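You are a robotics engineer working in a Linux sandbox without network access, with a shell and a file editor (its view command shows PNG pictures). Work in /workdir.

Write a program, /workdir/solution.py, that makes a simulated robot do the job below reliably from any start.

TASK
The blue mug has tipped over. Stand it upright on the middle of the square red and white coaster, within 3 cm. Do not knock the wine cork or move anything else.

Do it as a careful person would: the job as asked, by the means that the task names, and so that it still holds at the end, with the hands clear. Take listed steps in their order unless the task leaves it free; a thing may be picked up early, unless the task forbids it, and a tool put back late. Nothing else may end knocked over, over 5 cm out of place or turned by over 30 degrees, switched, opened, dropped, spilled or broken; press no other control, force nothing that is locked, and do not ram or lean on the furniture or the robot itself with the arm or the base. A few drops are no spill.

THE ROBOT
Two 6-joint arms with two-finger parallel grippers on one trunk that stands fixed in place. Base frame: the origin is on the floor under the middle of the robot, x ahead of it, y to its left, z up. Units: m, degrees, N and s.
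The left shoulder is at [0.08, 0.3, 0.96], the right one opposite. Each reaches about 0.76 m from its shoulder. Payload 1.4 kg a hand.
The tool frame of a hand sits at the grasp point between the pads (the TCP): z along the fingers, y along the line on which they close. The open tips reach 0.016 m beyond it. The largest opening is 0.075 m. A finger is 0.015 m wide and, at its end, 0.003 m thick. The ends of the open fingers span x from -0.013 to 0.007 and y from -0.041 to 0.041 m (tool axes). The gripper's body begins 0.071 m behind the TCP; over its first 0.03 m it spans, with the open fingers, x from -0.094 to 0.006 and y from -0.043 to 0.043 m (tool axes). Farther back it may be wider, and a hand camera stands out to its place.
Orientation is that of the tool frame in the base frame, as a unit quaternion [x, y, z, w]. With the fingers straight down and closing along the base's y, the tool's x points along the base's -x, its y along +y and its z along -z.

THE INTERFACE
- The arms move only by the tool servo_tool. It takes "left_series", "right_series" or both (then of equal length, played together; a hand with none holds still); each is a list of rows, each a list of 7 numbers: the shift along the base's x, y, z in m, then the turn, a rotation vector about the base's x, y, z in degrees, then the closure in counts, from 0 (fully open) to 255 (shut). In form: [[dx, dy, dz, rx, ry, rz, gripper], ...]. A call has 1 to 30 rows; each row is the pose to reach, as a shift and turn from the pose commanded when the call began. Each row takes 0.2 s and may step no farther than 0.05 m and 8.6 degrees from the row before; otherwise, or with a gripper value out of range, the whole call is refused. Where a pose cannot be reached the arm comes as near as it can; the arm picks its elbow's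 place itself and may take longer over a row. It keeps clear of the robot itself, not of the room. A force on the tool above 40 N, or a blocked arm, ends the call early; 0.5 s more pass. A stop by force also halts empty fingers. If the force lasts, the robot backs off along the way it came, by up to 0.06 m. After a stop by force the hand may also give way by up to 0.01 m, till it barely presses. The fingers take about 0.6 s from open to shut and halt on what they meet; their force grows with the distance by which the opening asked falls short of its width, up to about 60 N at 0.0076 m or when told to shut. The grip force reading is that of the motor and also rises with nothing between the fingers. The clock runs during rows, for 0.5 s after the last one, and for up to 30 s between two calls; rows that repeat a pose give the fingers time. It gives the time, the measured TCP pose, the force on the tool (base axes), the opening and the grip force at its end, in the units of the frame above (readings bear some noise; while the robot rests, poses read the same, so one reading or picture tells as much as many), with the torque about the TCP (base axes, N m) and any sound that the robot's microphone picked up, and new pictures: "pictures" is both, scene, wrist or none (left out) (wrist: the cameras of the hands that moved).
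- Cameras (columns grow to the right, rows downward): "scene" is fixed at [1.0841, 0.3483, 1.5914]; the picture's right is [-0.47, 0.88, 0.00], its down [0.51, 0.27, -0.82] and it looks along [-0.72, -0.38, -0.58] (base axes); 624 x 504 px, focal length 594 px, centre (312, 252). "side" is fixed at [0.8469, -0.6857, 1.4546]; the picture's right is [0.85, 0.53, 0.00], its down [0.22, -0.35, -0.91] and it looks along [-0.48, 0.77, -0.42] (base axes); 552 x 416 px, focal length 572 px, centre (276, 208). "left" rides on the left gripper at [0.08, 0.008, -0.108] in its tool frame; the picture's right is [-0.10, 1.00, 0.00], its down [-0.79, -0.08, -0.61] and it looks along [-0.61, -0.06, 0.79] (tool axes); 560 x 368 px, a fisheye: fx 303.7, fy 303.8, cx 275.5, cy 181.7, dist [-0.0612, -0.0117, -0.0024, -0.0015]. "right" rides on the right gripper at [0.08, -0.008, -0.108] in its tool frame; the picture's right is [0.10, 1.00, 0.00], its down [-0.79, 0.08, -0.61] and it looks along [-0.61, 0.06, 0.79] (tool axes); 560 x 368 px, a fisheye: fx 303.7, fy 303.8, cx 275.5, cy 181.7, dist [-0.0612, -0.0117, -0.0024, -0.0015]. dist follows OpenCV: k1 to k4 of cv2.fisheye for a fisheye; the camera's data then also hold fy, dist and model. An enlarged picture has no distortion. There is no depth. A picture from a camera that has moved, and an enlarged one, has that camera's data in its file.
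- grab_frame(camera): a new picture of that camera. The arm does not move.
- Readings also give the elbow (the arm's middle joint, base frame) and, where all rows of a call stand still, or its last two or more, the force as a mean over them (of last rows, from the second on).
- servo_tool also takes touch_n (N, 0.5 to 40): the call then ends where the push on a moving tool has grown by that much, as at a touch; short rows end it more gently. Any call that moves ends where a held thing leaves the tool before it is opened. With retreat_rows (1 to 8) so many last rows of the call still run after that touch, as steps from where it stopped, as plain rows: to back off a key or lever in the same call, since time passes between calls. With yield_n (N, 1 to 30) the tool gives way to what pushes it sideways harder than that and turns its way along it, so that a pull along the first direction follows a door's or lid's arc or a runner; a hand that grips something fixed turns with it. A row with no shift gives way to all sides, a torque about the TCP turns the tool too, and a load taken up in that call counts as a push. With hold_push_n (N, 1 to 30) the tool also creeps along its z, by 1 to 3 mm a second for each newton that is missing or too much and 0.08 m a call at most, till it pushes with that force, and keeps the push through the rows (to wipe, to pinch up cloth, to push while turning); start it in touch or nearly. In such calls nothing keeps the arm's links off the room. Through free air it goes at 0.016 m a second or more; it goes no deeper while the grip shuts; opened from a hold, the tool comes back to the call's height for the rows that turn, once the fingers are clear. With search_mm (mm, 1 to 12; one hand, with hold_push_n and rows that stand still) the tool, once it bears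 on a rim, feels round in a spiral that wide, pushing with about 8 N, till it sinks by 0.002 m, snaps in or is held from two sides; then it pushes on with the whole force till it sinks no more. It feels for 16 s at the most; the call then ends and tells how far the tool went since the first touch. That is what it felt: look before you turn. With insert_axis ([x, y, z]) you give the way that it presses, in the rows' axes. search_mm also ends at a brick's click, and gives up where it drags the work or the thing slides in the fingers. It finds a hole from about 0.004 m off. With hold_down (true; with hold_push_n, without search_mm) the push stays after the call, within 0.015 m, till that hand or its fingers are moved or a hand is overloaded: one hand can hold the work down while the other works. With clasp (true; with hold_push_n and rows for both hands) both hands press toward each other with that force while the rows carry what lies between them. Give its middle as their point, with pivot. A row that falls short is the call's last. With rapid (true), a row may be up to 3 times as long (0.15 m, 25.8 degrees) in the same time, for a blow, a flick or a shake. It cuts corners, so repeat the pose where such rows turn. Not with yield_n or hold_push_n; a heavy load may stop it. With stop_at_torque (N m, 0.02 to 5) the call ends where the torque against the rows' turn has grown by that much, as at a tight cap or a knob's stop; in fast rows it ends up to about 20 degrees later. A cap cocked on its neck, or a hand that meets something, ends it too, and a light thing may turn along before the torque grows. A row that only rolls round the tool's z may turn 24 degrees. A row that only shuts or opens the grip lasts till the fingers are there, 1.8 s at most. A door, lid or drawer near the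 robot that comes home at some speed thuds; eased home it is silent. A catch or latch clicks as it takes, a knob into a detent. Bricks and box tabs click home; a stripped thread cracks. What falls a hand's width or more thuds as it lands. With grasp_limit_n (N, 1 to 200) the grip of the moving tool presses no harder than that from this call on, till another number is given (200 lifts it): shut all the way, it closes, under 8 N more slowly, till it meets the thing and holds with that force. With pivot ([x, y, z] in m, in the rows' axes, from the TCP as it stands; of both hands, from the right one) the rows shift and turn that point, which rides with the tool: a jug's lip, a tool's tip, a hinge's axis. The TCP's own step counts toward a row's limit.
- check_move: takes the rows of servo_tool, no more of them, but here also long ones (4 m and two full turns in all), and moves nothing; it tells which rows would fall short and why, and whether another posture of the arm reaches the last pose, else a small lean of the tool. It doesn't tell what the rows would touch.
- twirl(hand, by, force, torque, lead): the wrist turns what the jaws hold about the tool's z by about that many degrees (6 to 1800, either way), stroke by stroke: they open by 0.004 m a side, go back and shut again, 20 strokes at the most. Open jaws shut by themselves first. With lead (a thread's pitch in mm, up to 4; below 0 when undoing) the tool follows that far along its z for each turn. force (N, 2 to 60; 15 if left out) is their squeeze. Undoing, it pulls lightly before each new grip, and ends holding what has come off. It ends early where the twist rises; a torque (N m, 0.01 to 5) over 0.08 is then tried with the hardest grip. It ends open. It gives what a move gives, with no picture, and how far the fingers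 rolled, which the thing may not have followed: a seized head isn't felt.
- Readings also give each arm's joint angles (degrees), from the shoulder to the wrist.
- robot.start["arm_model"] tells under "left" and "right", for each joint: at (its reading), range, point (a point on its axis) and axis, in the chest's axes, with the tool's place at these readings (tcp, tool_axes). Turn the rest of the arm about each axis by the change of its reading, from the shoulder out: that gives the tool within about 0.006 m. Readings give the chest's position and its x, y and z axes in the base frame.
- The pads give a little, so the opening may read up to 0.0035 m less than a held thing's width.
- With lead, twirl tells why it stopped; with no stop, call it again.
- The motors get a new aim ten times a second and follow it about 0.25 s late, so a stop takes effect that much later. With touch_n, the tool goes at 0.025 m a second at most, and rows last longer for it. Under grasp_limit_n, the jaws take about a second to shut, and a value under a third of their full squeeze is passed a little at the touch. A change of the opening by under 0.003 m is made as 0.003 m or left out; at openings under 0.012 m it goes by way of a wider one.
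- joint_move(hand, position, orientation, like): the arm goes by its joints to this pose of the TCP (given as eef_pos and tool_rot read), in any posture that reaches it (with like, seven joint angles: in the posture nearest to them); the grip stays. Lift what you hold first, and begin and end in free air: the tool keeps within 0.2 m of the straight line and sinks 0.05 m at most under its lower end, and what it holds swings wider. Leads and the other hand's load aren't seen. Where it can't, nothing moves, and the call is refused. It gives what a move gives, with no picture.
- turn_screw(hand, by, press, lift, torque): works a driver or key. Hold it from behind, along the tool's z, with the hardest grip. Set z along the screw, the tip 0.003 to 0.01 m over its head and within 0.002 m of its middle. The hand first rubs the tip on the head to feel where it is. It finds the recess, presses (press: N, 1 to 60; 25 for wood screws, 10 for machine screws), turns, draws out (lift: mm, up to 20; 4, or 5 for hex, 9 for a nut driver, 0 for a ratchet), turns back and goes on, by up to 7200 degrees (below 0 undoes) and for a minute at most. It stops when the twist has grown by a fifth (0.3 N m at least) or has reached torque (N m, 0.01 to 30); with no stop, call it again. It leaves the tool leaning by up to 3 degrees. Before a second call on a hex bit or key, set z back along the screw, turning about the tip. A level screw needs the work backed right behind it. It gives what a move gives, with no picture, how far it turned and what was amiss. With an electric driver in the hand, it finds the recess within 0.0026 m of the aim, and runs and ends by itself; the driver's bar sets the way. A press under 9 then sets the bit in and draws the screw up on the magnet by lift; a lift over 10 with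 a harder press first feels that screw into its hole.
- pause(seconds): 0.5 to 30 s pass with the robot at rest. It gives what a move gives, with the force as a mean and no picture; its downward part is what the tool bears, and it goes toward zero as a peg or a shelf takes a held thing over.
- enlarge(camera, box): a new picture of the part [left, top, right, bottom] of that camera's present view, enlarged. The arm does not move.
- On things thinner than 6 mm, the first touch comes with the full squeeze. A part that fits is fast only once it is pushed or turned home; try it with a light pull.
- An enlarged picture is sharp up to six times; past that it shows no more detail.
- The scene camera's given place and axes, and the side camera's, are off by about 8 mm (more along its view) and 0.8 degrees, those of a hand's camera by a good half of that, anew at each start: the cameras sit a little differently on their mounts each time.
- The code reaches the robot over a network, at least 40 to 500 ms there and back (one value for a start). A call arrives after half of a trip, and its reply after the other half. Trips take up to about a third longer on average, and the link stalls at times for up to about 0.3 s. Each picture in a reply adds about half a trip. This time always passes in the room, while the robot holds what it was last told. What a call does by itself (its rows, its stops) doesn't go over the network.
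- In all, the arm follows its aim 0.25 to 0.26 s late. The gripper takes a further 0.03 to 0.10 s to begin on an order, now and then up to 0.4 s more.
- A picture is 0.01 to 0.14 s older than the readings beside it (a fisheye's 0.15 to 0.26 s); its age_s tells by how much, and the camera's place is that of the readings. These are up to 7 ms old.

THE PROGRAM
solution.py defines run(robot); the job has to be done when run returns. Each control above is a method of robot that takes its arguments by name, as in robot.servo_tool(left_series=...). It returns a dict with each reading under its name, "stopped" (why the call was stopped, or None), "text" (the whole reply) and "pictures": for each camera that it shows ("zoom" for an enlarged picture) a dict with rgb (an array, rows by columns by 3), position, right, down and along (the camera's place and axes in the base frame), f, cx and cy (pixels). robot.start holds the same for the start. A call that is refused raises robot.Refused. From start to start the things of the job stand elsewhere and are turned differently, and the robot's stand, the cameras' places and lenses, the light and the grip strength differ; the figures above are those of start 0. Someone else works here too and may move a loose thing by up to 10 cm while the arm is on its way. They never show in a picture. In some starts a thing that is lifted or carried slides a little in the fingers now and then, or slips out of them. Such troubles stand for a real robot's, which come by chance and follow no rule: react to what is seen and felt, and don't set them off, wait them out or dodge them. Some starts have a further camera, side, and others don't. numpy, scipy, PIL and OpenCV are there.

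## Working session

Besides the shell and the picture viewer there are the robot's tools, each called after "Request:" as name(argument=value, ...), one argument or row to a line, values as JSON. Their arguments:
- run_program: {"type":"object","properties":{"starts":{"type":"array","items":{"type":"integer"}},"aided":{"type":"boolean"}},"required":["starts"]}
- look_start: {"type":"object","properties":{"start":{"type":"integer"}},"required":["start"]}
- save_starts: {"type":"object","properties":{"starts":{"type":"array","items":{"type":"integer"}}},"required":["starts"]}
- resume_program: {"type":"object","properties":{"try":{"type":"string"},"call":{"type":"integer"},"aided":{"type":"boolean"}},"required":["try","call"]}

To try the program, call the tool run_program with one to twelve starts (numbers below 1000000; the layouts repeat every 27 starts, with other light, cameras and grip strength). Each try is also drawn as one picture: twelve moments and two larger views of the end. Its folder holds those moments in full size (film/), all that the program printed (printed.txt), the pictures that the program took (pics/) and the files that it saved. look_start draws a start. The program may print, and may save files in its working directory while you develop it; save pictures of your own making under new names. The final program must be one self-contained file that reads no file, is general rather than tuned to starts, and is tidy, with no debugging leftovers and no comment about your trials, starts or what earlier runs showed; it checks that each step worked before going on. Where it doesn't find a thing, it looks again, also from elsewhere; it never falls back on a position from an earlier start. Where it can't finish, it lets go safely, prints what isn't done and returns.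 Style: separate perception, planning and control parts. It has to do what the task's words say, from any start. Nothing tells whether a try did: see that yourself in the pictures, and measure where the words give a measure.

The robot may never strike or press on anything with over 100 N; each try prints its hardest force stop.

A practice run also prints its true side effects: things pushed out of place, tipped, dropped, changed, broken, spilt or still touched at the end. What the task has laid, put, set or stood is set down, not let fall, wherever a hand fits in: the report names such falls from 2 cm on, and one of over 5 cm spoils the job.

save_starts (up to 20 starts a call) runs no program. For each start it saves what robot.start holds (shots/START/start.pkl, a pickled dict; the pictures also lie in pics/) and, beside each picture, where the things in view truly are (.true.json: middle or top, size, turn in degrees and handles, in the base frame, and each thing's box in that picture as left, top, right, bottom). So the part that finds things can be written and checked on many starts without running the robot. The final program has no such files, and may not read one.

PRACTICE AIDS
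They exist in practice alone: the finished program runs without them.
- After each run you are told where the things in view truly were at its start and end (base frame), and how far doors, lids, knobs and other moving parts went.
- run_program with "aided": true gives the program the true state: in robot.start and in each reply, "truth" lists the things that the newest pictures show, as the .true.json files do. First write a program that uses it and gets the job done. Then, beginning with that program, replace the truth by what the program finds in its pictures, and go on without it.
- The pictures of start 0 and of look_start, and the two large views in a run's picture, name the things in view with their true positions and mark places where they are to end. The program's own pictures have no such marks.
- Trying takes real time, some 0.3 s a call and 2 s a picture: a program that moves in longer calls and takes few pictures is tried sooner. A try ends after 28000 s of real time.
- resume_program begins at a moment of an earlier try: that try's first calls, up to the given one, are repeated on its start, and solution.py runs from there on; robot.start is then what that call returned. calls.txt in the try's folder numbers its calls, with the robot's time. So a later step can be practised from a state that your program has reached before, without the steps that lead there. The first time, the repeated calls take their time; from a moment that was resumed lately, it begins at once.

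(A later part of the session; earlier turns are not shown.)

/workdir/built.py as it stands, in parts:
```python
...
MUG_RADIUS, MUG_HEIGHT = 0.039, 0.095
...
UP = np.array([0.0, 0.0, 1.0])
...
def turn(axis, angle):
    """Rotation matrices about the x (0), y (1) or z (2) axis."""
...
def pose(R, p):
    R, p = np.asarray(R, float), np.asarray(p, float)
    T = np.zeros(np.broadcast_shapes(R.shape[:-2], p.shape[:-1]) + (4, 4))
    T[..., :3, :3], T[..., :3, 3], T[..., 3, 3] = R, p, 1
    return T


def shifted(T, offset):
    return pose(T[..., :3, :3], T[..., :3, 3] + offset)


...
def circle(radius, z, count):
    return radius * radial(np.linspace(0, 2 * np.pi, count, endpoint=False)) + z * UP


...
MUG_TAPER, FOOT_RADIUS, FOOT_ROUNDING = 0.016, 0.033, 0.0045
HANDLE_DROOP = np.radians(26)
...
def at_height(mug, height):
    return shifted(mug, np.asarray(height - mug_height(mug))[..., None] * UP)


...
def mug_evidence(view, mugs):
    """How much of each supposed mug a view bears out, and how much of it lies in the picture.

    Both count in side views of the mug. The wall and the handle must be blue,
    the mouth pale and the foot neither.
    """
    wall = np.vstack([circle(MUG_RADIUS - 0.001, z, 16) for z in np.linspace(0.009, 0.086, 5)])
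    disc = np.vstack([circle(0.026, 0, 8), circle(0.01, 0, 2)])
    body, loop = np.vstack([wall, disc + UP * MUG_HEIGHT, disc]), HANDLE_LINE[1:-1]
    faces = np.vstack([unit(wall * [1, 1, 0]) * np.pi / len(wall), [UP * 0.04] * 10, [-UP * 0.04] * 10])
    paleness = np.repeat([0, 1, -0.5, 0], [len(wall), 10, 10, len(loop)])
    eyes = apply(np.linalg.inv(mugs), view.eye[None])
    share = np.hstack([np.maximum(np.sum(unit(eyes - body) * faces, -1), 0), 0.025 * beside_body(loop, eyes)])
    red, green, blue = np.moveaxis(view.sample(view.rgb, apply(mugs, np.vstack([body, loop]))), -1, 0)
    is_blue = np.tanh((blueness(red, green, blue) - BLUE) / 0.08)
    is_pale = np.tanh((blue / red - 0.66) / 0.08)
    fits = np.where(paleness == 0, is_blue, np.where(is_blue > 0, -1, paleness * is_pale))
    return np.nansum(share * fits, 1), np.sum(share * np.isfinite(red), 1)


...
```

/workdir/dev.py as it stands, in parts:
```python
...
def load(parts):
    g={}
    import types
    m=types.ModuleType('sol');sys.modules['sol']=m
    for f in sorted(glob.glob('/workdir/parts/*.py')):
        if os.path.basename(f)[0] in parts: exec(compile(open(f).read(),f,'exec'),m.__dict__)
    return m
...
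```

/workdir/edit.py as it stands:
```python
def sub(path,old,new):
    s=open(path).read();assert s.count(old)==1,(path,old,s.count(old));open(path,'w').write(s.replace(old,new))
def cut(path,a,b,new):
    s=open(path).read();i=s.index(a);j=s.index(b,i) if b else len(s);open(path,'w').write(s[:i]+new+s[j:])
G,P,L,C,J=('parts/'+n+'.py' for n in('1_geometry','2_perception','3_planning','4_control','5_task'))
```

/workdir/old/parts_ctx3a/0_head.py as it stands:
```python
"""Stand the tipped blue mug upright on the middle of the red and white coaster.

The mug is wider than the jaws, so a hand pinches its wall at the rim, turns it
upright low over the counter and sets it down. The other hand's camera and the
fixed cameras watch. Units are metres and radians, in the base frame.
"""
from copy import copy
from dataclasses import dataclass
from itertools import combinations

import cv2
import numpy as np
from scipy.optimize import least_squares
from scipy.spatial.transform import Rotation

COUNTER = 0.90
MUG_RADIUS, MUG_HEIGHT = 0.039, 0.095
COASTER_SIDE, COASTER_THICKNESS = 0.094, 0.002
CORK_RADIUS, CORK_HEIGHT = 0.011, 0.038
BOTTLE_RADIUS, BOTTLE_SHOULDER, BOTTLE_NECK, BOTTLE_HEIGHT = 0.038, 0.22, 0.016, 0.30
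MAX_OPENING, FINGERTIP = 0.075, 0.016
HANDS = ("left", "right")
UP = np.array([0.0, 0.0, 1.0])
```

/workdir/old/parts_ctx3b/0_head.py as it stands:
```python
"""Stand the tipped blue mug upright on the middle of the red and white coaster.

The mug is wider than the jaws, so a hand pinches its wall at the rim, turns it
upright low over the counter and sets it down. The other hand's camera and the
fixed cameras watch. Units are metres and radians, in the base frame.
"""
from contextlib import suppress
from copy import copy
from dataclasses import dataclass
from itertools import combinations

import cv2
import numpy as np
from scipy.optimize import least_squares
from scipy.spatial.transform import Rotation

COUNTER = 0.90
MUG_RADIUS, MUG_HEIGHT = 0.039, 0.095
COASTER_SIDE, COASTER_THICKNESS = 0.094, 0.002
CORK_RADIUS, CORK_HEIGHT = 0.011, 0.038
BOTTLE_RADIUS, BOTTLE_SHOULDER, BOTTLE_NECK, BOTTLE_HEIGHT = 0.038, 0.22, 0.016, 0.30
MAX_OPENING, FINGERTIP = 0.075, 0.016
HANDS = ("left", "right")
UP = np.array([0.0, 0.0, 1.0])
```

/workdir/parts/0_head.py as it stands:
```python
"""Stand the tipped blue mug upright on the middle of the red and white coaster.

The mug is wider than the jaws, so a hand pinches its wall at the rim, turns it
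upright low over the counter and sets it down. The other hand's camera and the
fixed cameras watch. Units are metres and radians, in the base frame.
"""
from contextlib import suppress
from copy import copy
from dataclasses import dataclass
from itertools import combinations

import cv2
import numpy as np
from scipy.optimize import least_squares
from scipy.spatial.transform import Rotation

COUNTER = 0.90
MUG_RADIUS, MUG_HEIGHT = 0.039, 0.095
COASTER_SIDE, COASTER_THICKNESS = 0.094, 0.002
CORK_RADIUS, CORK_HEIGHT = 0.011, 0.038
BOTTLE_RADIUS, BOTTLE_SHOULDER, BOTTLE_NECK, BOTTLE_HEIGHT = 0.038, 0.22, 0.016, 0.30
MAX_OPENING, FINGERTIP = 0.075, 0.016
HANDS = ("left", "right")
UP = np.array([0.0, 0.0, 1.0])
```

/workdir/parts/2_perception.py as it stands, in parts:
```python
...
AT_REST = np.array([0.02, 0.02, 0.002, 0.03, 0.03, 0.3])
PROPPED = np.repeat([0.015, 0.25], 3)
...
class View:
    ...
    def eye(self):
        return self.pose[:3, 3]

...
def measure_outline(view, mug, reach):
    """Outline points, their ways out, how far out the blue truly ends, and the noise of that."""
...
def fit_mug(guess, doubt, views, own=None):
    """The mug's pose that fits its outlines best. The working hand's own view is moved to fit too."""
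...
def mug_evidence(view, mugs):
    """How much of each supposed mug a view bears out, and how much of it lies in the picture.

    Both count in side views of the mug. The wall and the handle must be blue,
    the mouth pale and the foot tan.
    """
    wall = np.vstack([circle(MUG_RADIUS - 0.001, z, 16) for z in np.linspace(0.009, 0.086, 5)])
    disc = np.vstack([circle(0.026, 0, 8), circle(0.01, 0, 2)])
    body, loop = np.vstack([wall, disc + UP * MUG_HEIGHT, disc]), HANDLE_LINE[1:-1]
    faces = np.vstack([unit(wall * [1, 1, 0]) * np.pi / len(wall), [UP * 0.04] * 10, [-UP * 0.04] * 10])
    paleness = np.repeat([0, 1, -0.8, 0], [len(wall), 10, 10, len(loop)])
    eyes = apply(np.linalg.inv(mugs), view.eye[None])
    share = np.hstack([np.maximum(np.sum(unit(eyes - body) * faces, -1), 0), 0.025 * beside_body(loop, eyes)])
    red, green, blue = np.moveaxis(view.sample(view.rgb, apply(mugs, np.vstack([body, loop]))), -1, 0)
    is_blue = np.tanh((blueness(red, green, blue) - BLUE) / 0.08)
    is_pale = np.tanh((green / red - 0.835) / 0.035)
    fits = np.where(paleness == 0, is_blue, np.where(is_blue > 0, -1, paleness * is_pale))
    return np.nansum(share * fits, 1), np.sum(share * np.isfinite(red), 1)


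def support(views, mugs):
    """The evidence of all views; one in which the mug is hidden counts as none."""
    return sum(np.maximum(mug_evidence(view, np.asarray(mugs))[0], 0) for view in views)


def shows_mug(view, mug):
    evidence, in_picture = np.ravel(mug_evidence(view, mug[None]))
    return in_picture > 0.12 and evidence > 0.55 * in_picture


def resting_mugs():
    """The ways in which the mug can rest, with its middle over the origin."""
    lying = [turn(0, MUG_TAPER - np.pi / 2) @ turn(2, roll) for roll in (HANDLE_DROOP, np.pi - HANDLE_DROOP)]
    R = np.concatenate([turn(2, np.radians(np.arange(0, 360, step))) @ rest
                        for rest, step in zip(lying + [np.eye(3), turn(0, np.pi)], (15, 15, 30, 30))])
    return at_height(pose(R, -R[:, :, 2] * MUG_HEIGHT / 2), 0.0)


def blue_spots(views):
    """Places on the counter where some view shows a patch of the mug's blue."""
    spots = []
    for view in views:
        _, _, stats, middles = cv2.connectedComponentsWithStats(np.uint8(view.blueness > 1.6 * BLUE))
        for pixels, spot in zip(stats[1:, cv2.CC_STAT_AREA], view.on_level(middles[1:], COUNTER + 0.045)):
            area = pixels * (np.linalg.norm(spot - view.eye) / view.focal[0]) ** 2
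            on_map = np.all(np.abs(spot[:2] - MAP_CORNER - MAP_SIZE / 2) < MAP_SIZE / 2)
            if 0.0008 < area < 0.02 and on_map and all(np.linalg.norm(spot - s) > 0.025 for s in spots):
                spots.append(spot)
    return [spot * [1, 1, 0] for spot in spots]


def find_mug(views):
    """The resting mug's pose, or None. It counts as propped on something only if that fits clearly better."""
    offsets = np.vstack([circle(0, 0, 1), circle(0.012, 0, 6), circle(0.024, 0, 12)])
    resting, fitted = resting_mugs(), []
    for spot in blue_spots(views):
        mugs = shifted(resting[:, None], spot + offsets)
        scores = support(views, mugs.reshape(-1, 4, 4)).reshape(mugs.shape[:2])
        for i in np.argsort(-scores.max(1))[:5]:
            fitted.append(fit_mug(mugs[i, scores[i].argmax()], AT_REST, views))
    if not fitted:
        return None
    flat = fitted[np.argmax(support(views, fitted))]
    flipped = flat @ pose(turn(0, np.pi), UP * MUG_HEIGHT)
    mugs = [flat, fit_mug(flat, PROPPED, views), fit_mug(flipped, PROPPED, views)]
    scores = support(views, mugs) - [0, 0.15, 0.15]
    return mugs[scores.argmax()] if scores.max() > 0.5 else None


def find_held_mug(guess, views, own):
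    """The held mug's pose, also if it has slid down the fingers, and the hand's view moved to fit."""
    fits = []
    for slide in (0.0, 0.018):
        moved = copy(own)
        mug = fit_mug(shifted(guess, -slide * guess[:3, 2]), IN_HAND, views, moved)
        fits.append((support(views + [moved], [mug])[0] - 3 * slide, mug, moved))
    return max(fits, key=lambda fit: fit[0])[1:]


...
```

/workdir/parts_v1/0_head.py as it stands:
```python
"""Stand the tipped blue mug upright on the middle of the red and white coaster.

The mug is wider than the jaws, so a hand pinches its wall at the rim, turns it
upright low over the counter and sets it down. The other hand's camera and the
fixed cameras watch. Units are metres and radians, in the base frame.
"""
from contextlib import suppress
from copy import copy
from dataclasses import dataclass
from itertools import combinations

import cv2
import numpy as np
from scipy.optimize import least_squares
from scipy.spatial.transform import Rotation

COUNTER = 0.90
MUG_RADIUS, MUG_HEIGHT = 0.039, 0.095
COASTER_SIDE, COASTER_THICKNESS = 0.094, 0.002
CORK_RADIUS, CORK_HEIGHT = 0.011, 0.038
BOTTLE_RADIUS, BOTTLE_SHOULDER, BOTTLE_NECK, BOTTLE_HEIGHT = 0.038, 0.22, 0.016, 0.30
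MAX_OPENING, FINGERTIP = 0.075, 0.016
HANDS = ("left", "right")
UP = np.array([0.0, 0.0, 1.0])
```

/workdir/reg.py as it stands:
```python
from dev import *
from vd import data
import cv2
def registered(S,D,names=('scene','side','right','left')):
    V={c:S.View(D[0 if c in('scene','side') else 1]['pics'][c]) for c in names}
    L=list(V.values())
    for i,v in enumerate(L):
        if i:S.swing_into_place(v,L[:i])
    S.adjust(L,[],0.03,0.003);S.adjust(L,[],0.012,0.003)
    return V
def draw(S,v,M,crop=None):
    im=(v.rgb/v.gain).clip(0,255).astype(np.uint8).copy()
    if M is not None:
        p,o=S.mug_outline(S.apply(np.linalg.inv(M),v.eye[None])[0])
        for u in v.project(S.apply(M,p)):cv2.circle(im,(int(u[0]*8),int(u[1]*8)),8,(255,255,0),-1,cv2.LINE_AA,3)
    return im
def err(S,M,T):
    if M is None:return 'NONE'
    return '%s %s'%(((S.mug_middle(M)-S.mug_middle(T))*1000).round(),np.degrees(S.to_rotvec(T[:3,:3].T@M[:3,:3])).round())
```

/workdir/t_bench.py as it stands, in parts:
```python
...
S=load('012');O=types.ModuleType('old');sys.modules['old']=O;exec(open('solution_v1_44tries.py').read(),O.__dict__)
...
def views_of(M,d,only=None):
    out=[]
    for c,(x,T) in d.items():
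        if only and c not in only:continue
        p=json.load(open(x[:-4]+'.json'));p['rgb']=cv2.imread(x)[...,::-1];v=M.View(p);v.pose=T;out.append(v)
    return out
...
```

View /workdir/v/a.png

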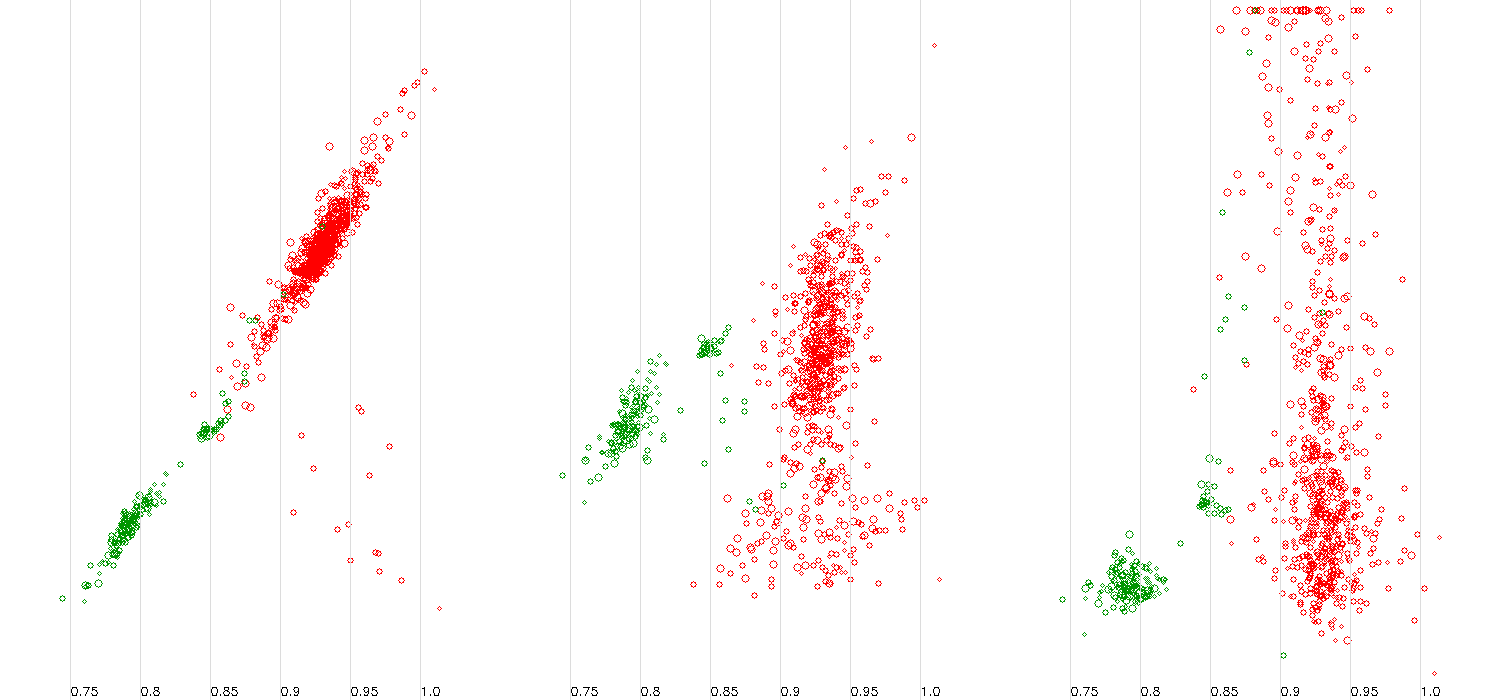

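```bash
cd /workdir && python3 - <<'E'
from edit import *
sub(P,'np.tanh((green / red - 0.835) / 0.035)','np.tanh((green / red - 0.868) / 0.03)')
sub(P,'''def shows_mug(view, mug):''','''def merit(views, mug):
    """A fitted mug's support, and as much again for how closely its outlines are met."""
    outlines = [measure_outline(view, mug, 0.003)[2:] for view in views]
    return support(views, [mug])[0] + sum(np.sum(np.exp(-(ends / noise) ** 2)) for ends, noise in outlines) / 70


def shows_mug(view, mug):''')
cut(P,'''def find_mug(views):''','''def find_held_mug''','''def find_mug(views):
    """The resting mug's pose, or None. It counts as propped up only where that fits clearly better."""
    offsets = np.vstack([circle(0, 0, 1), circle(0.012, 0, 6), circle(0.024, 0, 12)])
    resting, flat = resting_mugs(), []
    for spot in blue_spots(views):
        mugs = shifted(resting[:, None], spot + offsets)
        scores = support(views, mugs.reshape(-1, 4, 4)).reshape(mugs.shape[:2])
        for i in np.argsort(-scores.max(1))[:5]:
            flat.append(fit_mug(mugs[i, scores[i].argmax()], AT_REST, views))
    flat = sorted(flat, key=lambda mug: -merit(views, mug))[:3]
    if not flat or support(views, flat)[0] < 0.5:
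        return None
    propped = max((fit_mug(mug, PROPPED, views) for mug in flat), key=lambda mug: merit(views, mug))
    flipped = fit_mug(propped @ pose(turn(0, np.pi), UP * MUG_HEIGHT), PROPPED, views)
    mugs = [flat[0], propped, flipped]
    return mugs[np.argmax([merit(views, mug) for mug in mugs] * np.array([1.15, 1, 1]))]


''')
E
OMP_NUM_THREADS=1 timeout 3000 python3 t_bench.py; cat t_track.py
```

```text
011_start23 174 old-new (15, 18) new ([628, -147, 942], [0.99, -0.14, 0.06]) 1.23 1.22 vs truth ((57, 93), (62, 91))
011_start23 179 old-new (2, 174) new ([608, -68, 938], [0.96, 0.27, 0.02]) 1.22 1.33 vs truth ((44, 86), (47, 91))
011_start23 184 old-new (1, 0) new ([572, 0, 938], [0.94, 0.33, 0.02]) 1.30 1.30 vs truth ((48, 90), (47, 89))
011_start23 189 old-new (35, 5) new ([531, 96, 972], [-0.01, 0.01, 1.0]) 1.64 2.86 vs truth ((33, 5), (1, 0))
013_start45 6 old-new (0, 0) new ([614, -42, 939], [0.15, 0.99, 0.01]) 3.53 3.53 vs truth ((13, 0), (13, 0))
014_start54 110 old-new (0, 0) new ([630, -99, 955], [0.01, 0.0, 1.0]) 1.67 1.61 vs truth ((30, 3), (30, 3))
014_start54 120 old-new (35, 92) new ([533, 16, 938], [1.0, -0.03, 0.01]) 2.13 1.48 vs truth ((12, 0), (36, 92))
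014_start54 125 old-new (0, 0) new ([431, 35, 950], [-0.04, -0.01, 1.0]) 1.13 1.13 vs truth ((84, 3), (84, 3))
016_start1018 119 old-new (13, 20) new ([599, -28, 938], [0.26, -0.96, 0.0]) 1.63 1.52 vs truth None
018_start2711 129 old-new (46, 1) new ([515, -16, 980], [0.01, 0.0, 1.0]) 1.57 2.98 vs truth None
018_start2792 108 old-new (18, 90) new ([497, -69, 940], [0.07, -1.0, 0.01]) 1.50 1.48 vs truth None
018_start2819 6 old-new (0, 0) new ([548, -80, 939], [0.21, 0.98, 0.04]) 2.52 2.52 vs truth None
018_start2819 57 old-new (6, 159) new ([576, -166, 952], [0.42, -0.82, 0.39]) 1.33 2.78 vs truth None
018_start2819 104 old-new (44, 103) new ([572, -164, 952], [0.42, -0.82, 0.39]) 1.69 2.60 vs truth None
018_start2819 112 old-new (45, 103) new ([574, -166, 952], [0.42, -0.81, 0.4]) 2.07 3.29 vs truth None
018_start2819 119 old-new (42, 105) new ([579, -166, 952], [0.42, -0.82, 0.39]) 1.35 2.49 vs truth None
018_start2819 126 old-new (43, 103) new ([573, -165, 952], [0.42, -0.82, 0.39]) 1.99 3.27 vs truth None
018_start2819 133 old-new (44, 108) new ([611, -178, 939], [-0.44, -0.9, 0.02]) 1.00 1.34 vs truth None
018_start2819 147 old-new (40, 125) new ([617, -155, 937], [-0.15, -0.99, 0.03]) 0.68 1.21 vs truth None
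018_start2819 156 old-new (5, 11) new ([577, -167, 952], [0.42, -0.82, 0.39]) 1.81 2.50 vs truth None
018_start2819 166 old-new (7, 158) new ([576, -167, 952], [0.42, -0.82, 0.39]) 1.15 2.54 vs truth None
018_start2819 211 old-new (7, 161) new ([576, -168, 952], [0.42, -0.82, 0.39]) 1.61 3.15 vs truth None
018_start2819 223 old-new (6, 159) new ([577, -168, 952], [0.42, -0.82, 0.39]) 1.16 2.49 vs truth None
018_start2819 265 old-new (6, 160) new ([576, -169, 952], [0.42, -0.82, 0.39]) 1.27 3.21 vs truth None
018_start2819 276 old-new (53, 61) new ([575, -166, 952], [0.42, -0.82, 0.39]) 1.86 2.55 vs truth None
253
from reg import *
from montage import mont
S=load('012');rng=np.random.default_rng(1);ims=[];lab=[]
for s in sys.argv[1:]:
    D=data(s);V=registered(S,D);M=S.find_mug(list(V.values()));print(s,'found',err(S,M,true_mug(D[1]['truth']['mug'])),'left at lookout',(S.change_between(V['left'].read,V['left'].pose)*[1e3,1e3,1e3,57,57,57]).round(1))
    M0=M;bias=np.zeros(6)
    for d in D[2:-1]:
        Mt=true_mug(d['truth']['mug']);rest=d['tag'] in('look','near','in')
        views=[S.View(p,V[c.split('_')[0]]) for c,p in d['pics'].items() if c!='left' and c+'_zoom' not in d['pics']]
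        if not views and not rest: continue
        h=S.View(d['pics']['left'],V['left']);tool=d['tool']['left'];mount=np.linalg.inv(tool)@h.read
        h.pose=S.nudged(tool,bias)@mount
        if rest:
            S.HAND_DOUBT=np.repeat([0.012,0.05],3) if d['tag']=='look' else np.repeat([0.006,0.03],3)
            M=S.fit_mug(M0,S.AT_REST/30,[],h)
        else:
            S.HAND_DOUBT=np.repeat([0.006,0.03],3)
            M=S.fit_mug(S.nudged(Mt,rng.normal(size=6)*np.repeat([0.007,0.05],3)),S.IN_HAND,views,h)
        true=h.pose@np.linalg.inv(mount);bias=S.change_between(tool,true)
        print('  %-6s'%d['tag'],'%-32s'%err(S,M,Mt),'bias',(bias*[1e3,1e3,1e3,57,57,57]).round(),'toolfr',(tool[:3,:3].T@bias[3:]*57).round(),'G',((np.linalg.inv(M)@true)[:3,3]*1e3).round(),[S.mug_evidence(v,M[None])[0].round(2)[0].item() for v in views],np.array(S.mug_evidence(h,M[None])).ravel().round(2))
        if d['tag'] in('look','near','over'):ims.append(draw(S,h,M));lab.append(s+d['tag'])
mont(ims[:12],3,'v/a.png',1,lab)
```

```bash
cd /workdir && python3 - <<'E'
from edit import *
cut(P,'''def find_mug(views):''','''def find_held_mug''','''def find_mug(views):
    """The resting mug's pose, or None. It counts as propped up only where that fits clearly better."""
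    def best(mugs):
        return max(mugs, key=lambda mug: merit(views, mug))

    offsets = np.vstack([circle(0, 0, 1), circle(0.012, 0, 6), circle(0.024, 0, 12)])
    resting, fitted = resting_mugs(), []
    for spot in blue_spots(views):
        mugs = shifted(resting[:, None], spot + offsets)
        scores = support(views, mugs.reshape(-1, 4, 4)).reshape(mugs.shape[:2])
        for i in np.argsort(-scores.max(1))[:5]:
            fitted.append(fit_mug(mugs[i, scores[i].argmax()], AT_REST, views))
    if not fitted:
        return None
    flat, propped = best(fitted), best(fit_mug(mug, PROPPED, views) for mug in fitted)
    propped = best([propped, fit_mug(propped @ pose(turn(0, np.pi), UP * MUG_HEIGHT), PROPPED, views)])
    mug = propped if merit(views, propped) > 1.15 * merit(views, flat) else flat
    return mug if support(views, [mug])[0] > 0.5 else None


''')
E
time OMP_NUM_THREADS=1 timeout 3000 python3 t_bench.py; python3 - <<'E'
import sys;sys.argv=sys.argv[:1]
from t_bench import *
import time
R=pickle.load(open('v/bench.pkl','rb'))
for r in R[::40]:
    V=views_of(S,r[2]);W=views_of(O,r[2]);t=time.time();S.find_mug(V);t1=time.time();O.find_mug(W);print(round(t1-t,2),round(time.time()-t1,2),len(S.blue_spots(V)))
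E
```

```text
011_start23 174 old-new (15, 18) new ([628, -147, 942], [0.99, -0.14, 0.06]) 1.23 1.22 vs truth ((57, 93), (62, 91))
011_start23 179 old-new (2, 174) new ([608, -68, 938], [0.96, 0.27, 0.02]) 1.22 1.33 vs truth ((44, 86), (47, 91))
011_start23 184 old-new (1, 0) new ([572, 0, 938], [0.94, 0.33, 0.02]) 1.30 1.30 vs truth ((48, 90), (47, 89))
011_start23 189 old-new (35, 5) new ([531, 96, 972], [-0.01, 0.01, 1.0]) 1.64 2.86 vs truth ((33, 5), (1, 0))
013_start45 6 old-new (0, 0) new ([614, -42, 939], [0.15, 0.99, 0.01]) 3.53 3.53 vs truth ((13, 0), (13, 0))
014_start54 110 old-new (0, 0) new ([630, -99, 955], [0.01, 0.0, 1.0]) 1.67 1.61 vs truth ((30, 3), (30, 3))
014_start54 120 old-new (35, 92) new ([533, 16, 938], [1.0, -0.03, 0.01]) 2.13 1.48 vs truth ((12, 0), (36, 92))
014_start54 125 old-new (89, 0) new ([508, 69, 978], [-0.03, -0.02, 1.0]) 1.13 2.58 vs truth ((84, 3), (8, 2))
016_start1018 119 old-new (13, 20) new ([599, -28, 938], [0.26, -0.96, 0.0]) 1.63 1.52 vs truth None
018_start2711 129 old-new (46, 1) new ([515, -16, 980], [0.01, 0.0, 1.0]) 1.57 2.98 vs truth None
018_start2792 108 old-new (55, 1) new ([452, -61, 973], [0.03, 0.01, 1.0]) 1.50 2.72 vs truth None
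018_start2819 6 old-new (0, 0) new ([548, -80, 939], [0.21, 0.98, 0.04]) 2.52 2.52 vs truth None
018_start2819 57 old-new (6, 159) new ([576, -166, 952], [0.42, -0.82, 0.39]) 1.33 2.78 vs truth None
018_start2819 104 old-new (44, 103) new ([572, -164, 952], [0.42, -0.82, 0.39]) 1.69 2.60 vs truth None
018_start2819 112 old-new (45, 103) new ([574, -166, 952], [0.42, -0.81, 0.4]) 2.07 3.29 vs truth None
018_start2819 119 old-new (42, 105) new ([579, -166, 952], [0.42, -0.82, 0.39]) 1.35 2.49 vs truth None
018_start2819 126 old-new (43, 103) new ([573, -165, 952], [0.42, -0.82, 0.39]) 1.99 3.27 vs truth None
018_start2819 133 old-new (44, 108) new ([611, -178, 939], [-0.44, -0.9, 0.02]) 1.00 1.34 vs truth None
018_start2819 147 old-new (23, 151) new ([575, -170, 951], [0.42, -0.82, 0.38]) 0.68 1.42 vs truth None
018_start2819 156 old-new (5, 11) new ([577, -167, 952], [0.42, -0.82, 0.39]) 1.81 2.50 vs truth None
018_start2819 166 old-new (7, 158) new ([576, -167, 952], [0.42, -0.82, 0.39]) 1.15 2.54 vs truth None
018_start2819 211 old-new (7, 161) new ([576, -168, 952], [0.42, -0.82, 0.39]) 1.61 3.15 vs truth None
018_start2819 223 old-new (6, 159) new ([577, -168, 952], [0.42, -0.82, 0.39]) 1.16 2.49 vs truth None
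018_start2819 265 old-new (6, 160) new ([576, -169, 952], [0.42, -0.82, 0.39]) 1.27 3.21 vs truth None
018_start2819 276 old-new (52, 61) new ([575, -167, 951], [0.42, -0.82, 0.39]) 1.86 2.55 vs truth None
253
0.75 0.46 2
0.69 0.36 2
0.98 0.54 3
0.66 0.37 2
0.35 0.18 1
0.66 0.35 2
0.98 0.54 3
real	2m35.669s
user	4m45.909s
sys	0m21.658s
```

```bash
cd /workdir && python3 - <<'E'
from edit import *
sub(P,'[0, 1, -0.8, 0]','[0, 1, -0.5, 0]')
E
time OMP_NUM_THREADS=1 timeout 3000 python3 t_bench.py
```

```text
011_start23 174 old-new (6, 154) new ([642, -132, 937], [-0.82, -0.57, 0.02]) 1.17 1.11 vs truth ((57, 93), (57, 86))
011_start23 179 old-new (2, 174) new ([608, -68, 938], [0.96, 0.27, 0.02]) 1.19 1.28 vs truth ((44, 86), (47, 91))
011_start23 184 old-new (1, 0) new ([572, 0, 938], [0.94, 0.33, 0.02]) 1.25 1.24 vs truth ((48, 90), (47, 89))
011_start23 189 old-new (35, 5) new ([531, 96, 972], [-0.01, 0.01, 1.0]) 1.64 2.86 vs truth ((33, 5), (1, 0))
013_start45 6 old-new (0, 0) new ([614, -42, 939], [0.15, 0.99, 0.01]) 3.49 3.49 vs truth ((13, 0), (13, 0))
014_start54 110 old-new (0, 0) new ([630, -100, 955], [0.02, -0.01, 1.0]) 1.67 1.67 vs truth ((30, 3), (30, 3))
014_start54 120 old-new (35, 92) new ([533, 16, 938], [1.0, -0.03, 0.01]) 2.13 1.42 vs truth ((12, 0), (36, 92))
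014_start54 125 old-new (89, 0) new ([508, 69, 978], [-0.03, -0.02, 1.0]) 1.13 2.58 vs truth ((84, 3), (8, 2))
016_start1018 119 old-new (13, 20) new ([599, -28, 938], [0.26, -0.96, 0.0]) 1.54 1.45 vs truth None
016_start1018 124 old-new (58, 91) new ([560, -48, 972], [-0.02, -0.01, -1.0]) 1.54 1.17 vs truth None
018_start2711 129 old-new (46, 1) new ([515, -16, 980], [0.01, 0.0, 1.0]) 1.57 2.98 vs truth None
018_start2792 108 old-new (55, 1) new ([452, -61, 973], [0.03, 0.01, 1.0]) 1.50 2.72 vs truth None
018_start2819 6 old-new (0, 0) new ([548, -80, 939], [0.21, 0.98, 0.04]) 2.48 2.48 vs truth None
018_start2819 57 old-new (6, 159) new ([576, -166, 952], [0.42, -0.82, 0.39]) 1.33 2.72 vs truth None
018_start2819 104 old-new (44, 103) new ([572, -164, 952], [0.42, -0.82, 0.39]) 1.63 2.55 vs truth None
018_start2819 112 old-new (45, 103) new ([574, -166, 952], [0.42, -0.81, 0.4]) 2.02 3.20 vs truth None
018_start2819 119 old-new (42, 105) new ([579, -166, 952], [0.42, -0.82, 0.39]) 1.31 2.43 vs truth None
018_start2819 126 old-new (43, 103) new ([573, -165, 952], [0.42, -0.82, 0.39]) 1.94 3.20 vs truth None
018_start2819 133 old-new (44, 108) new ([611, -178, 939], [-0.44, -0.9, 0.02]) 1.00 1.26 vs truth None
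018_start2819 147 old-new (23, 151) new ([575, -170, 951], [0.42, -0.82, 0.38]) 0.68 1.38 vs truth None
018_start2819 156 old-new (5, 11) new ([577, -167, 952], [0.42, -0.82, 0.39]) 1.77 2.45 vs truth None
018_start2819 166 old-new (7, 158) new ([576, -167, 952], [0.42, -0.82, 0.39]) 1.15 2.47 vs truth None
018_start2819 211 old-new (7, 161) new ([576, -168, 952], [0.42, -0.82, 0.39]) 1.61 3.11 vs truth None
018_start2819 223 old-new (6, 159) new ([577, -168, 952], [0.42, -0.82, 0.39]) 1.16 2.44 vs truth None
018_start2819 265 old-new (6, 160) new ([576, -169, 952], [0.42, -0.82, 0.39]) 1.27 3.12 vs truth None
018_start2819 276 old-new (52, 61) new ([575, -167, 951], [0.42, -0.82, 0.39]) 1.78 2.48 vs truth None
253
real	2m40.655s
user	4m55.879s
sys	0m22.069s
```

```bash
cd /workdir && OMP_NUM_THREADS=1 timeout 3000 python3 t_bench.py scene | awk '{print}' | cut -c1-170; echo; OMP_NUM_THREADS=1 timeout 3000 python3 t_bench.py scene,right | cut -c1-170
```

```text
011_start23 102 old-new (0, 0) new ([616, -89, 948], [-0.08, -0.02, 1.0]) 0.83 0.83 vs truth ((20, 3), (20, 3))
011_start23 107 old-new (0, 0) new ([621, -91, 948], [0.06, 0.0, 1.0]) 0.98 0.98 vs truth ((17, 2), (17, 2))
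011_start23 151 old-new (0, 0) new None 0.00 0.00 vs truth ((999, 999), (999, 999))
011_start23 157 old-new (0, 0) new None 0.00 0.00 vs truth ((999, 999), (999, 999))
011_start23 162 old-new (0, 0) new None 0.00 0.00 vs truth ((999, 999), (999, 999))
011_start23 169 old-new (999, 999) new None 0.47 0.00 vs truth ((10, 2), (999, 999))
011_start23 174 old-new (12, 11) new ([637, -92, 955], [-0.08, -0.2, 0.98]) 0.45 0.58 vs truth ((39, 3), (28, 13))
011_start23 179 old-new (3, 8) new ([613, -29, 946], [0.01, -0.19, 0.98]) 0.53 0.64 vs truth ((30, 4), (33, 12))
011_start23 184 old-new (999, 999) new ([581, 37, 950], [0.1, -0.16, 0.98]) 0.00 0.51 vs truth ((999, 999), (29, 13))
011_start23 189 old-new (0, 0) new None 0.00 0.00 vs truth ((999, 999), (999, 999))
011_start23 196 old-new (0, 0) new None 0.00 0.00 vs truth ((999, 999), (999, 999))
011_start23 205 old-new (0, 0) new None 0.00 0.00 vs truth ((999, 999), (999, 999))
011_start24 113 old-new (0, 0) new None 0.00 0.00 vs truth ((999, 999), (999, 999))
011_start26 99 old-new (0, 0) new None 0.00 0.00 vs truth ((999, 999), (999, 999))
013_start44 117 old-new (999, 999) new ([497, 86, 952], [-0.11, -0.18, 0.98]) 0.00 0.50 vs truth ((999, 999), (21, 12))
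013_start46 143 old-new (0, 0) new None 0.00 0.00 vs truth ((999, 999), (999, 999))
013_start47 112 old-new (5, 3) new ([572, 51, 945], [-0.08, -0.11, 0.99]) 0.56 0.63 vs truth ((18, 4), (23, 8))
013_start48 93 old-new (0, 0) new None 0.00 0.00 vs truth ((999, 999), (999, 999))
013_start49 93 old-new (0, 0) new None 0.00 0.00 vs truth ((999, 999), (999, 999))
014_start54 105 old-new (0, 0) new ([608, -101, 948], [-0.0, -0.03, 1.0]) 0.86 0.86 vs truth ((14, 0), (14, 0))
014_start54 110 old-new (0, 0) new ([606, -111, 948], [-0.02, -0.04, 1.0]) 0.87 0.87 vs truth ((30, 2), (30, 2))
014_start54 115 old-new (0, 0) new ([576, -51, 948], [-0.0, -0.04, 1.0]) 0.85 0.85 vs truth ((17, 1), (17, 1))
014_start54 120 old-new (0, 0) new ([540, -2, 948], [-0.03, -0.05, 1.0]) 0.81 0.81 vs truth ((26, 2), (26, 2))
014_start54 125 old-new (0, 0) new ([505, 41, 948], [-0.01, -0.05, 1.0]) 0.82 0.82 vs truth ((36, 2), (36, 2))
014_start54 130 old-new (0, 0) new ([478, 99, 948], [-0.01, -0.05, 1.0]) 0.89 0.89 vs truth ((30, 0), (30, 0))
014_start55 155 old-new (0, 0) new ([503, 157, 947], [-0.0, -0.03, 1.0]) 0.92 0.92 vs truth ((14, 1), (14, 1))
014_start58 70 old-new (0, 0) new None 0.00 0.00 vs truth ((999, 999), (999, 999))
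014_start58 125 old-new (0, 0) new None 0.00 0.00 vs truth ((999, 999), (999, 999))
016_start1019 82 old-new (999, 999) new ([489, -67, 954], [-0.21, -0.31, 0.93]) 0.00 0.60 vs truth None
016_start1019 127 old-new (999, 999) new ([493, -62, 955], [-0.27, -0.22, 0.94]) 0.00 0.53 vs truth None
018_start2711 139 old-new (5, 7) new ([587, -20, 942], [-0.1, 0.09, 0.99]) 0.59 0.70 vs truth None
018_start2738 6 old-new (999, 999) new ([539, -87, 933], [-0.76, 0.42, 0.49]) 0.00 0.57 vs truth None
018_start2792 108 old-new (23, 1) new ([449, -73, 963], [0.03, 0.01, 1.0]) 0.75 0.90 vs truth None
018_start2819 6 old-new (0, 0) new None 0.00 0.00 vs truth None
018_start2819 57 old-new (4, 10) new ([587, -209, 942], [-0.81, 0.55, 0.19]) 0.49 0.62 vs truth None
018_start2819 104 old-new (22, 88) new ([582, -199, 938], [1.0, 0.06, 0.02]) 0.76 0.81 vs truth None
018_start2819 112 old-new (21, 90) new ([603, -217, 948], [0.0, 0.0, -1.0]) 0.75 0.80 vs truth None
018_start2819 119 old-new (0, 0) new None 0.00 0.00 vs truth None
018_start2819 126 old-new (0, 0) new ([583, -199, 938], [1.0, 0.07, 0.02]) 0.81 0.81 vs truth None
018_start2819 133 old-new (0, 0) new ([563, -157, 938], [-0.87, 0.5, 0.02]) 0.51 0.51 vs truth None
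018_start2819 147 old-new (0, 0) new None 0.00 0.00 vs truth None
018_start2819 156 old-new (0, 0) new None 0.00 0.00 vs truth None
018_start2819 166 old-new (0, 0) new None 0.00 0.00 vs truth None
018_start2819 211 old-new (0, 0) new ([612, -193, 938], [-0.63, -0.78, 0.01]) 0.76 0.76 vs truth None
018_start2819 223 old-new (0, 0) new None 0.00 0.00 vs truth None
018_start2819 265 old-new (0, 0) new ([587, -203, 938], [1.0, 0.08, 0.02]) 0.80 0.80 vs truth None
018_start2819 276 old-new (0, 0) new None 0.00 0.00 vs truth None
253

011_start23 102 old-new (0, 0) new ([616, -89, 948], [-0.08, -0.02, 1.0]) 0.83 0.83 vs truth ((20, 3), (20, 3))
011_start23 107 old-new (0, 0) new ([621, -91, 948], [0.06, 0.0, 1.0]) 0.98 0.98 vs truth ((17, 2), (17, 2))
011_start23 151 old-new (0, 0) new None 0.00 0.00 vs truth ((999, 999), (999, 999))
011_start23 157 old-new (0, 0) new None 0.00 0.00 vs truth ((999, 999), (999, 999))
011_start23 162 old-new (0, 0) new None 0.00 0.00 vs truth ((999, 999), (999, 999))
011_start23 169 old-new (999, 999) new None 0.47 0.00 vs truth ((10, 2), (999, 999))
011_start23 174 old-new (12, 11) new ([637, -92, 955], [-0.08, -0.2, 0.98]) 0.45 0.58 vs truth ((39, 3), (28, 13))
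011_start23 179 old-new (3, 8) new ([613, -29, 946], [0.01, -0.19, 0.98]) 0.53 0.64 vs truth ((30, 4), (33, 12))
011_start23 184 old-new (999, 999) new ([581, 37, 950], [0.1, -0.16, 0.98]) 0.00 0.51 vs truth ((999, 999), (29, 13))
011_start23 189 old-new (6, 0) new ([531, 96, 972], [-0.02, 0.0, 1.0]) 1.04 1.02 vs truth ((4, 0), (2, 1))
011_start23 196 old-new (0, 0) new None 0.00 0.00 vs truth ((999, 999), (999, 999))
014_start54 105 old-new (0, 0) new ([608, -101, 948], [-0.0, -0.03, 1.0]) 0.86 0.86 vs truth ((14, 0), (14, 0))
014_start54 115 old-new (0, 0) new ([576, -51, 948], [-0.0, -0.04, 1.0]) 0.85 0.85 vs truth ((17, 1), (17, 1))
014_start54 125 old-new (0, 0) new ([505, 41, 948], [-0.01, -0.05, 1.0]) 0.82 0.82 vs truth ((36, 2), (36, 2))
014_start54 130 old-new (0, 0) new ([478, 99, 948], [-0.01, -0.05, 1.0]) 0.89 0.89 vs truth ((30, 0), (30, 0))
016_start1018 114 old-new (55, 89) new ([566, -44, 956], [0.05, 0.03, 1.0]) 0.98 0.83 vs truth None
016_start1018 119 old-new (2, 174) new ([606, -22, 937], [-0.32, 0.95, 0.01]) 0.97 0.95 vs truth None
016_start1018 124 old-new (60, 91) new ([559, -49, 971], [0.07, 0.04, 1.0]) 0.97 0.77 vs truth None
016_start1018 134 old-new (5, 169) new ([589, 37, 938], [-0.42, 0.91, 0.0]) 1.01 0.98 vs truth None
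017_start1024 106 old-new (52, 88) new ([582, 11, 938], [-0.78, 0.62, 0.02]) 0.90 0.92 vs truth None
017_start1024 111 old-new (10, 6) new ([511, 42, 974], [0.05, 0.01, 1.0]) 0.99 1.25 vs truth None
018_start2711 108 old-new (52, 177) new ([510, 77, 948], [0.01, -0.0, 1.0]) 0.95 0.92 vs truth None
018_start2711 119 old-new (65, 88) new ([507, 78, 975], [0.06, 0.01, 1.0]) 0.80 1.24 vs truth None
018_start2711 129 old-new (67, 89) new ([515, -16, 980], [-0.0, -0.01, 1.0]) 0.82 1.04 vs truth None
018_start2711 134 old-new (24, 0) new ([583, -19, 973], [-0.01, -0.0, 1.0]) 0.90 1.16 vs truth None
018_start2819 6 old-new (0, 0) new ([547, -81, 939], [0.22, 0.97, 0.04]) 1.24 1.23 vs truth None
018_start2819 57 old-new (35, 29) new ([577, -167, 951], [0.38, -0.84, 0.39]) 0.88 1.16 vs truth None
018_start2819 104 old-new (44, 98) new ([572, -164, 952], [0.42, -0.82, 0.38]) 1.34 1.68 vs truth None
018_start2819 112 old-new (47, 112) new ([573, -166, 952], [0.43, -0.82, 0.39]) 1.27 1.47 vs truth None
018_start2819 119 old-new (19, 149) new ([580, -167, 952], [-0.38, 0.83, -0.41]) 0.81 0.89 vs truth None
018_start2819 126 old-new (41, 99) new ([573, -165, 951], [0.42, -0.82, 0.38]) 1.34 1.67 vs truth None
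018_start2819 133 old-new (21, 32) new ([580, -165, 950], [-0.34, 0.84, -0.42]) 1.01 1.30 vs truth None
018_start2819 147 old-new (20, 151) new ([577, -169, 950], [0.42, -0.82, 0.38]) 0.67 0.57 vs truth None
018_start2819 156 old-new (36, 109) new ([578, -166, 950], [0.45, -0.82, 0.36]) 0.85 0.85 vs truth None
018_start2819 166 old-new (31, 67) new ([577, -168, 952], [-0.37, 0.84, -0.41]) 0.81 0.97 vs truth None
018_start2819 211 old-new (44, 71) new ([578, -169, 952], [-0.35, 0.84, -0.42]) 1.29 1.82 vs truth None
018_start2819 223 old-new (41, 108) new ([578, -166, 950], [0.47, -0.81, 0.34]) 0.84 0.85 vs truth None
018_start2819 265 old-new (36, 99) new ([576, -168, 952], [0.42, -0.82, 0.38]) 1.32 1.68 vs truth None
018_start2819 276 old-new (42, 156) new ([578, -166, 950], [0.37, -0.84, 0.39]) 0.79 0.83 vs truth None
253
```

```bash
cd /workdir && python3 - <<'E'
from edit import *
cut(P,'''def resting_mugs():''','''def blue_spots''','''def resting_mugs():
    """For each way in which the mug can rest, its poses all round with its middle over the origin."""
    lying = [turn(0, MUG_TAPER - np.pi / 2) @ turn(2, roll) for roll in (HANDLE_DROOP, np.pi - HANDLE_DROOP)]
    turns = [turn(2, np.radians(np.arange(0, 360, step))) @ rest
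             for rest, step in zip(lying + [np.eye(3), turn(0, np.pi)], (15, 15, 30, 30))]
    return [at_height(pose(R, -R[:, :, 2] * MUG_HEIGHT / 2), 0.0) for R in turns]


''')
cut(P,'''def find_mug(views):''','''def find_held_mug''','''def find_mug(views):
    """The resting mug's pose, or None. It counts as propped up only where that fits clearly better."""
    def best(mugs):
        return max(mugs, key=lambda mug: merit(views, mug))

    offsets = np.vstack([circle(0, 0, 1), circle(0.012, 0, 6), circle(0.024, 0, 12)])
    fitted = []
    for spot, resting in product(blue_spots(views), resting_mugs()):
        mugs = shifted(resting[:, None], spot + offsets)
        scores = support(views, mugs.reshape(-1, 4, 4)).reshape(mugs.shape[:2])
        for i in np.argsort(-scores.max(1))[:len(resting) // 8]:
            fitted.append(fit_mug(mugs[i, scores[i].argmax()], AT_REST, views))
    if not fitted:
        return None
    flat, propped = best(fitted), best(fit_mug(mug, PROPPED, views) for mug in fitted)
    propped = best([propped, fit_mug(propped @ pose(turn(0, np.pi), UP * MUG_HEIGHT), PROPPED, views)])
    mug = propped if merit(views, propped) > merit(views, flat) + 0.7 else flat
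    return mug if support(views, [mug])[0] > 0.5 else None


''')
sub('parts/0_head.py','import combinations','import combinations, product')
E
sed -i 's/if max(d)>3 or .2819. in f or (t is not None and max(diff(B,t))>12)/if max(d)>3/' t_bench.py
time OMP_NUM_THREADS=1 timeout 3000 python3 t_bench.py
```

```text
011_start23 174 old-new (56, 95) new ([622, -98, 977], [-0.09, -0.03, 1.0]) 1.17 2.46 vs truth ((57, 93), (2, 3))
011_start23 179 old-new (38, 89) new ([598, -39, 966], [0.0, -0.05, 1.0]) 1.19 2.10 vs truth ((44, 86), (7, 5))
011_start23 184 old-new (25, 86) new ([584, 16, 954], [0.06, -0.03, 1.0]) 1.25 1.26 vs truth ((48, 90), (31, 6))
011_start23 189 old-new (35, 5) new ([531, 96, 972], [-0.01, 0.01, 1.0]) 1.64 2.86 vs truth ((33, 5), (1, 0))
014_start54 115 old-new (19, 1) new ([592, -46, 950], [0.02, -0.02, 1.0]) 1.73 1.46 vs truth ((6, 1), (23, 1))
014_start54 125 old-new (89, 176) new ([509, 69, 980], [0.0, -0.03, -1.0]) 1.13 1.39 vs truth ((84, 3), (8, 175))
016_start1018 119 old-new (57, 89) new ([563, -46, 964], [0.08, 0.05, 1.0]) 1.54 1.45 vs truth None
016_start1018 124 old-new (57, 89) new ([561, -48, 969], [0.09, 0.06, 0.99]) 1.54 1.50 vs truth None
016_start1018 129 old-new (63, 89) new ([535, 0, 971], [0.04, 0.06, 1.0]) 1.42 1.69 vs truth None
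017_start1024 106 old-new (53, 93) new ([548, -21, 972], [-0.1, -0.01, -0.99]) 1.56 1.62 vs truth None
018_start2711 129 old-new (46, 1) new ([515, -16, 980], [0.01, 0.0, 1.0]) 1.57 2.98 vs truth None
018_start2792 108 old-new (55, 1) new ([452, -61, 973], [0.03, 0.01, 1.0]) 1.50 2.78 vs truth None
018_start2819 57 old-new (6, 159) new ([576, -166, 952], [0.42, -0.82, 0.39]) 1.33 2.72 vs truth None
018_start2819 104 old-new (44, 103) new ([572, -164, 952], [0.41, -0.82, 0.39]) 1.63 2.10 vs truth None
018_start2819 112 old-new (6, 4) new ([598, -194, 938], [0.78, 0.63, 0.01]) 2.02 2.03 vs truth None
018_start2819 119 old-new (42, 105) new ([579, -166, 952], [0.42, -0.82, 0.39]) 1.31 2.43 vs truth None
018_start2819 126 old-new (42, 76) new ([574, -166, 952], [-0.39, 0.79, -0.47]) 1.94 2.69 vs truth None
018_start2819 133 old-new (44, 108) new ([611, -178, 939], [-0.44, -0.9, 0.02]) 1.00 1.26 vs truth None
018_start2819 147 old-new (23, 151) new ([575, -170, 951], [0.42, -0.82, 0.38]) 0.68 1.38 vs truth None
018_start2819 156 old-new (5, 11) new ([577, -167, 952], [0.42, -0.82, 0.39]) 1.77 2.45 vs truth None
018_start2819 166 old-new (7, 158) new ([576, -167, 952], [0.42, -0.82, 0.39]) 1.15 2.47 vs truth None
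018_start2819 211 old-new (7, 161) new ([576, -168, 952], [0.42, -0.82, 0.39]) 1.61 3.11 vs truth None
018_start2819 223 old-new (6, 159) new ([577, -168, 952], [0.42, -0.82, 0.39]) 1.16 2.44 vs truth None
018_start2819 265 old-new (6, 160) new ([576, -169, 952], [0.42, -0.82, 0.39]) 1.27 3.12 vs truth None
018_start2819 276 old-new (53, 61) new ([575, -166, 952], [0.42, -0.82, 0.39]) 1.78 2.49 vs truth None
253
real	3m15.761s
user	6m14.085s
sys	0m12.892s
```

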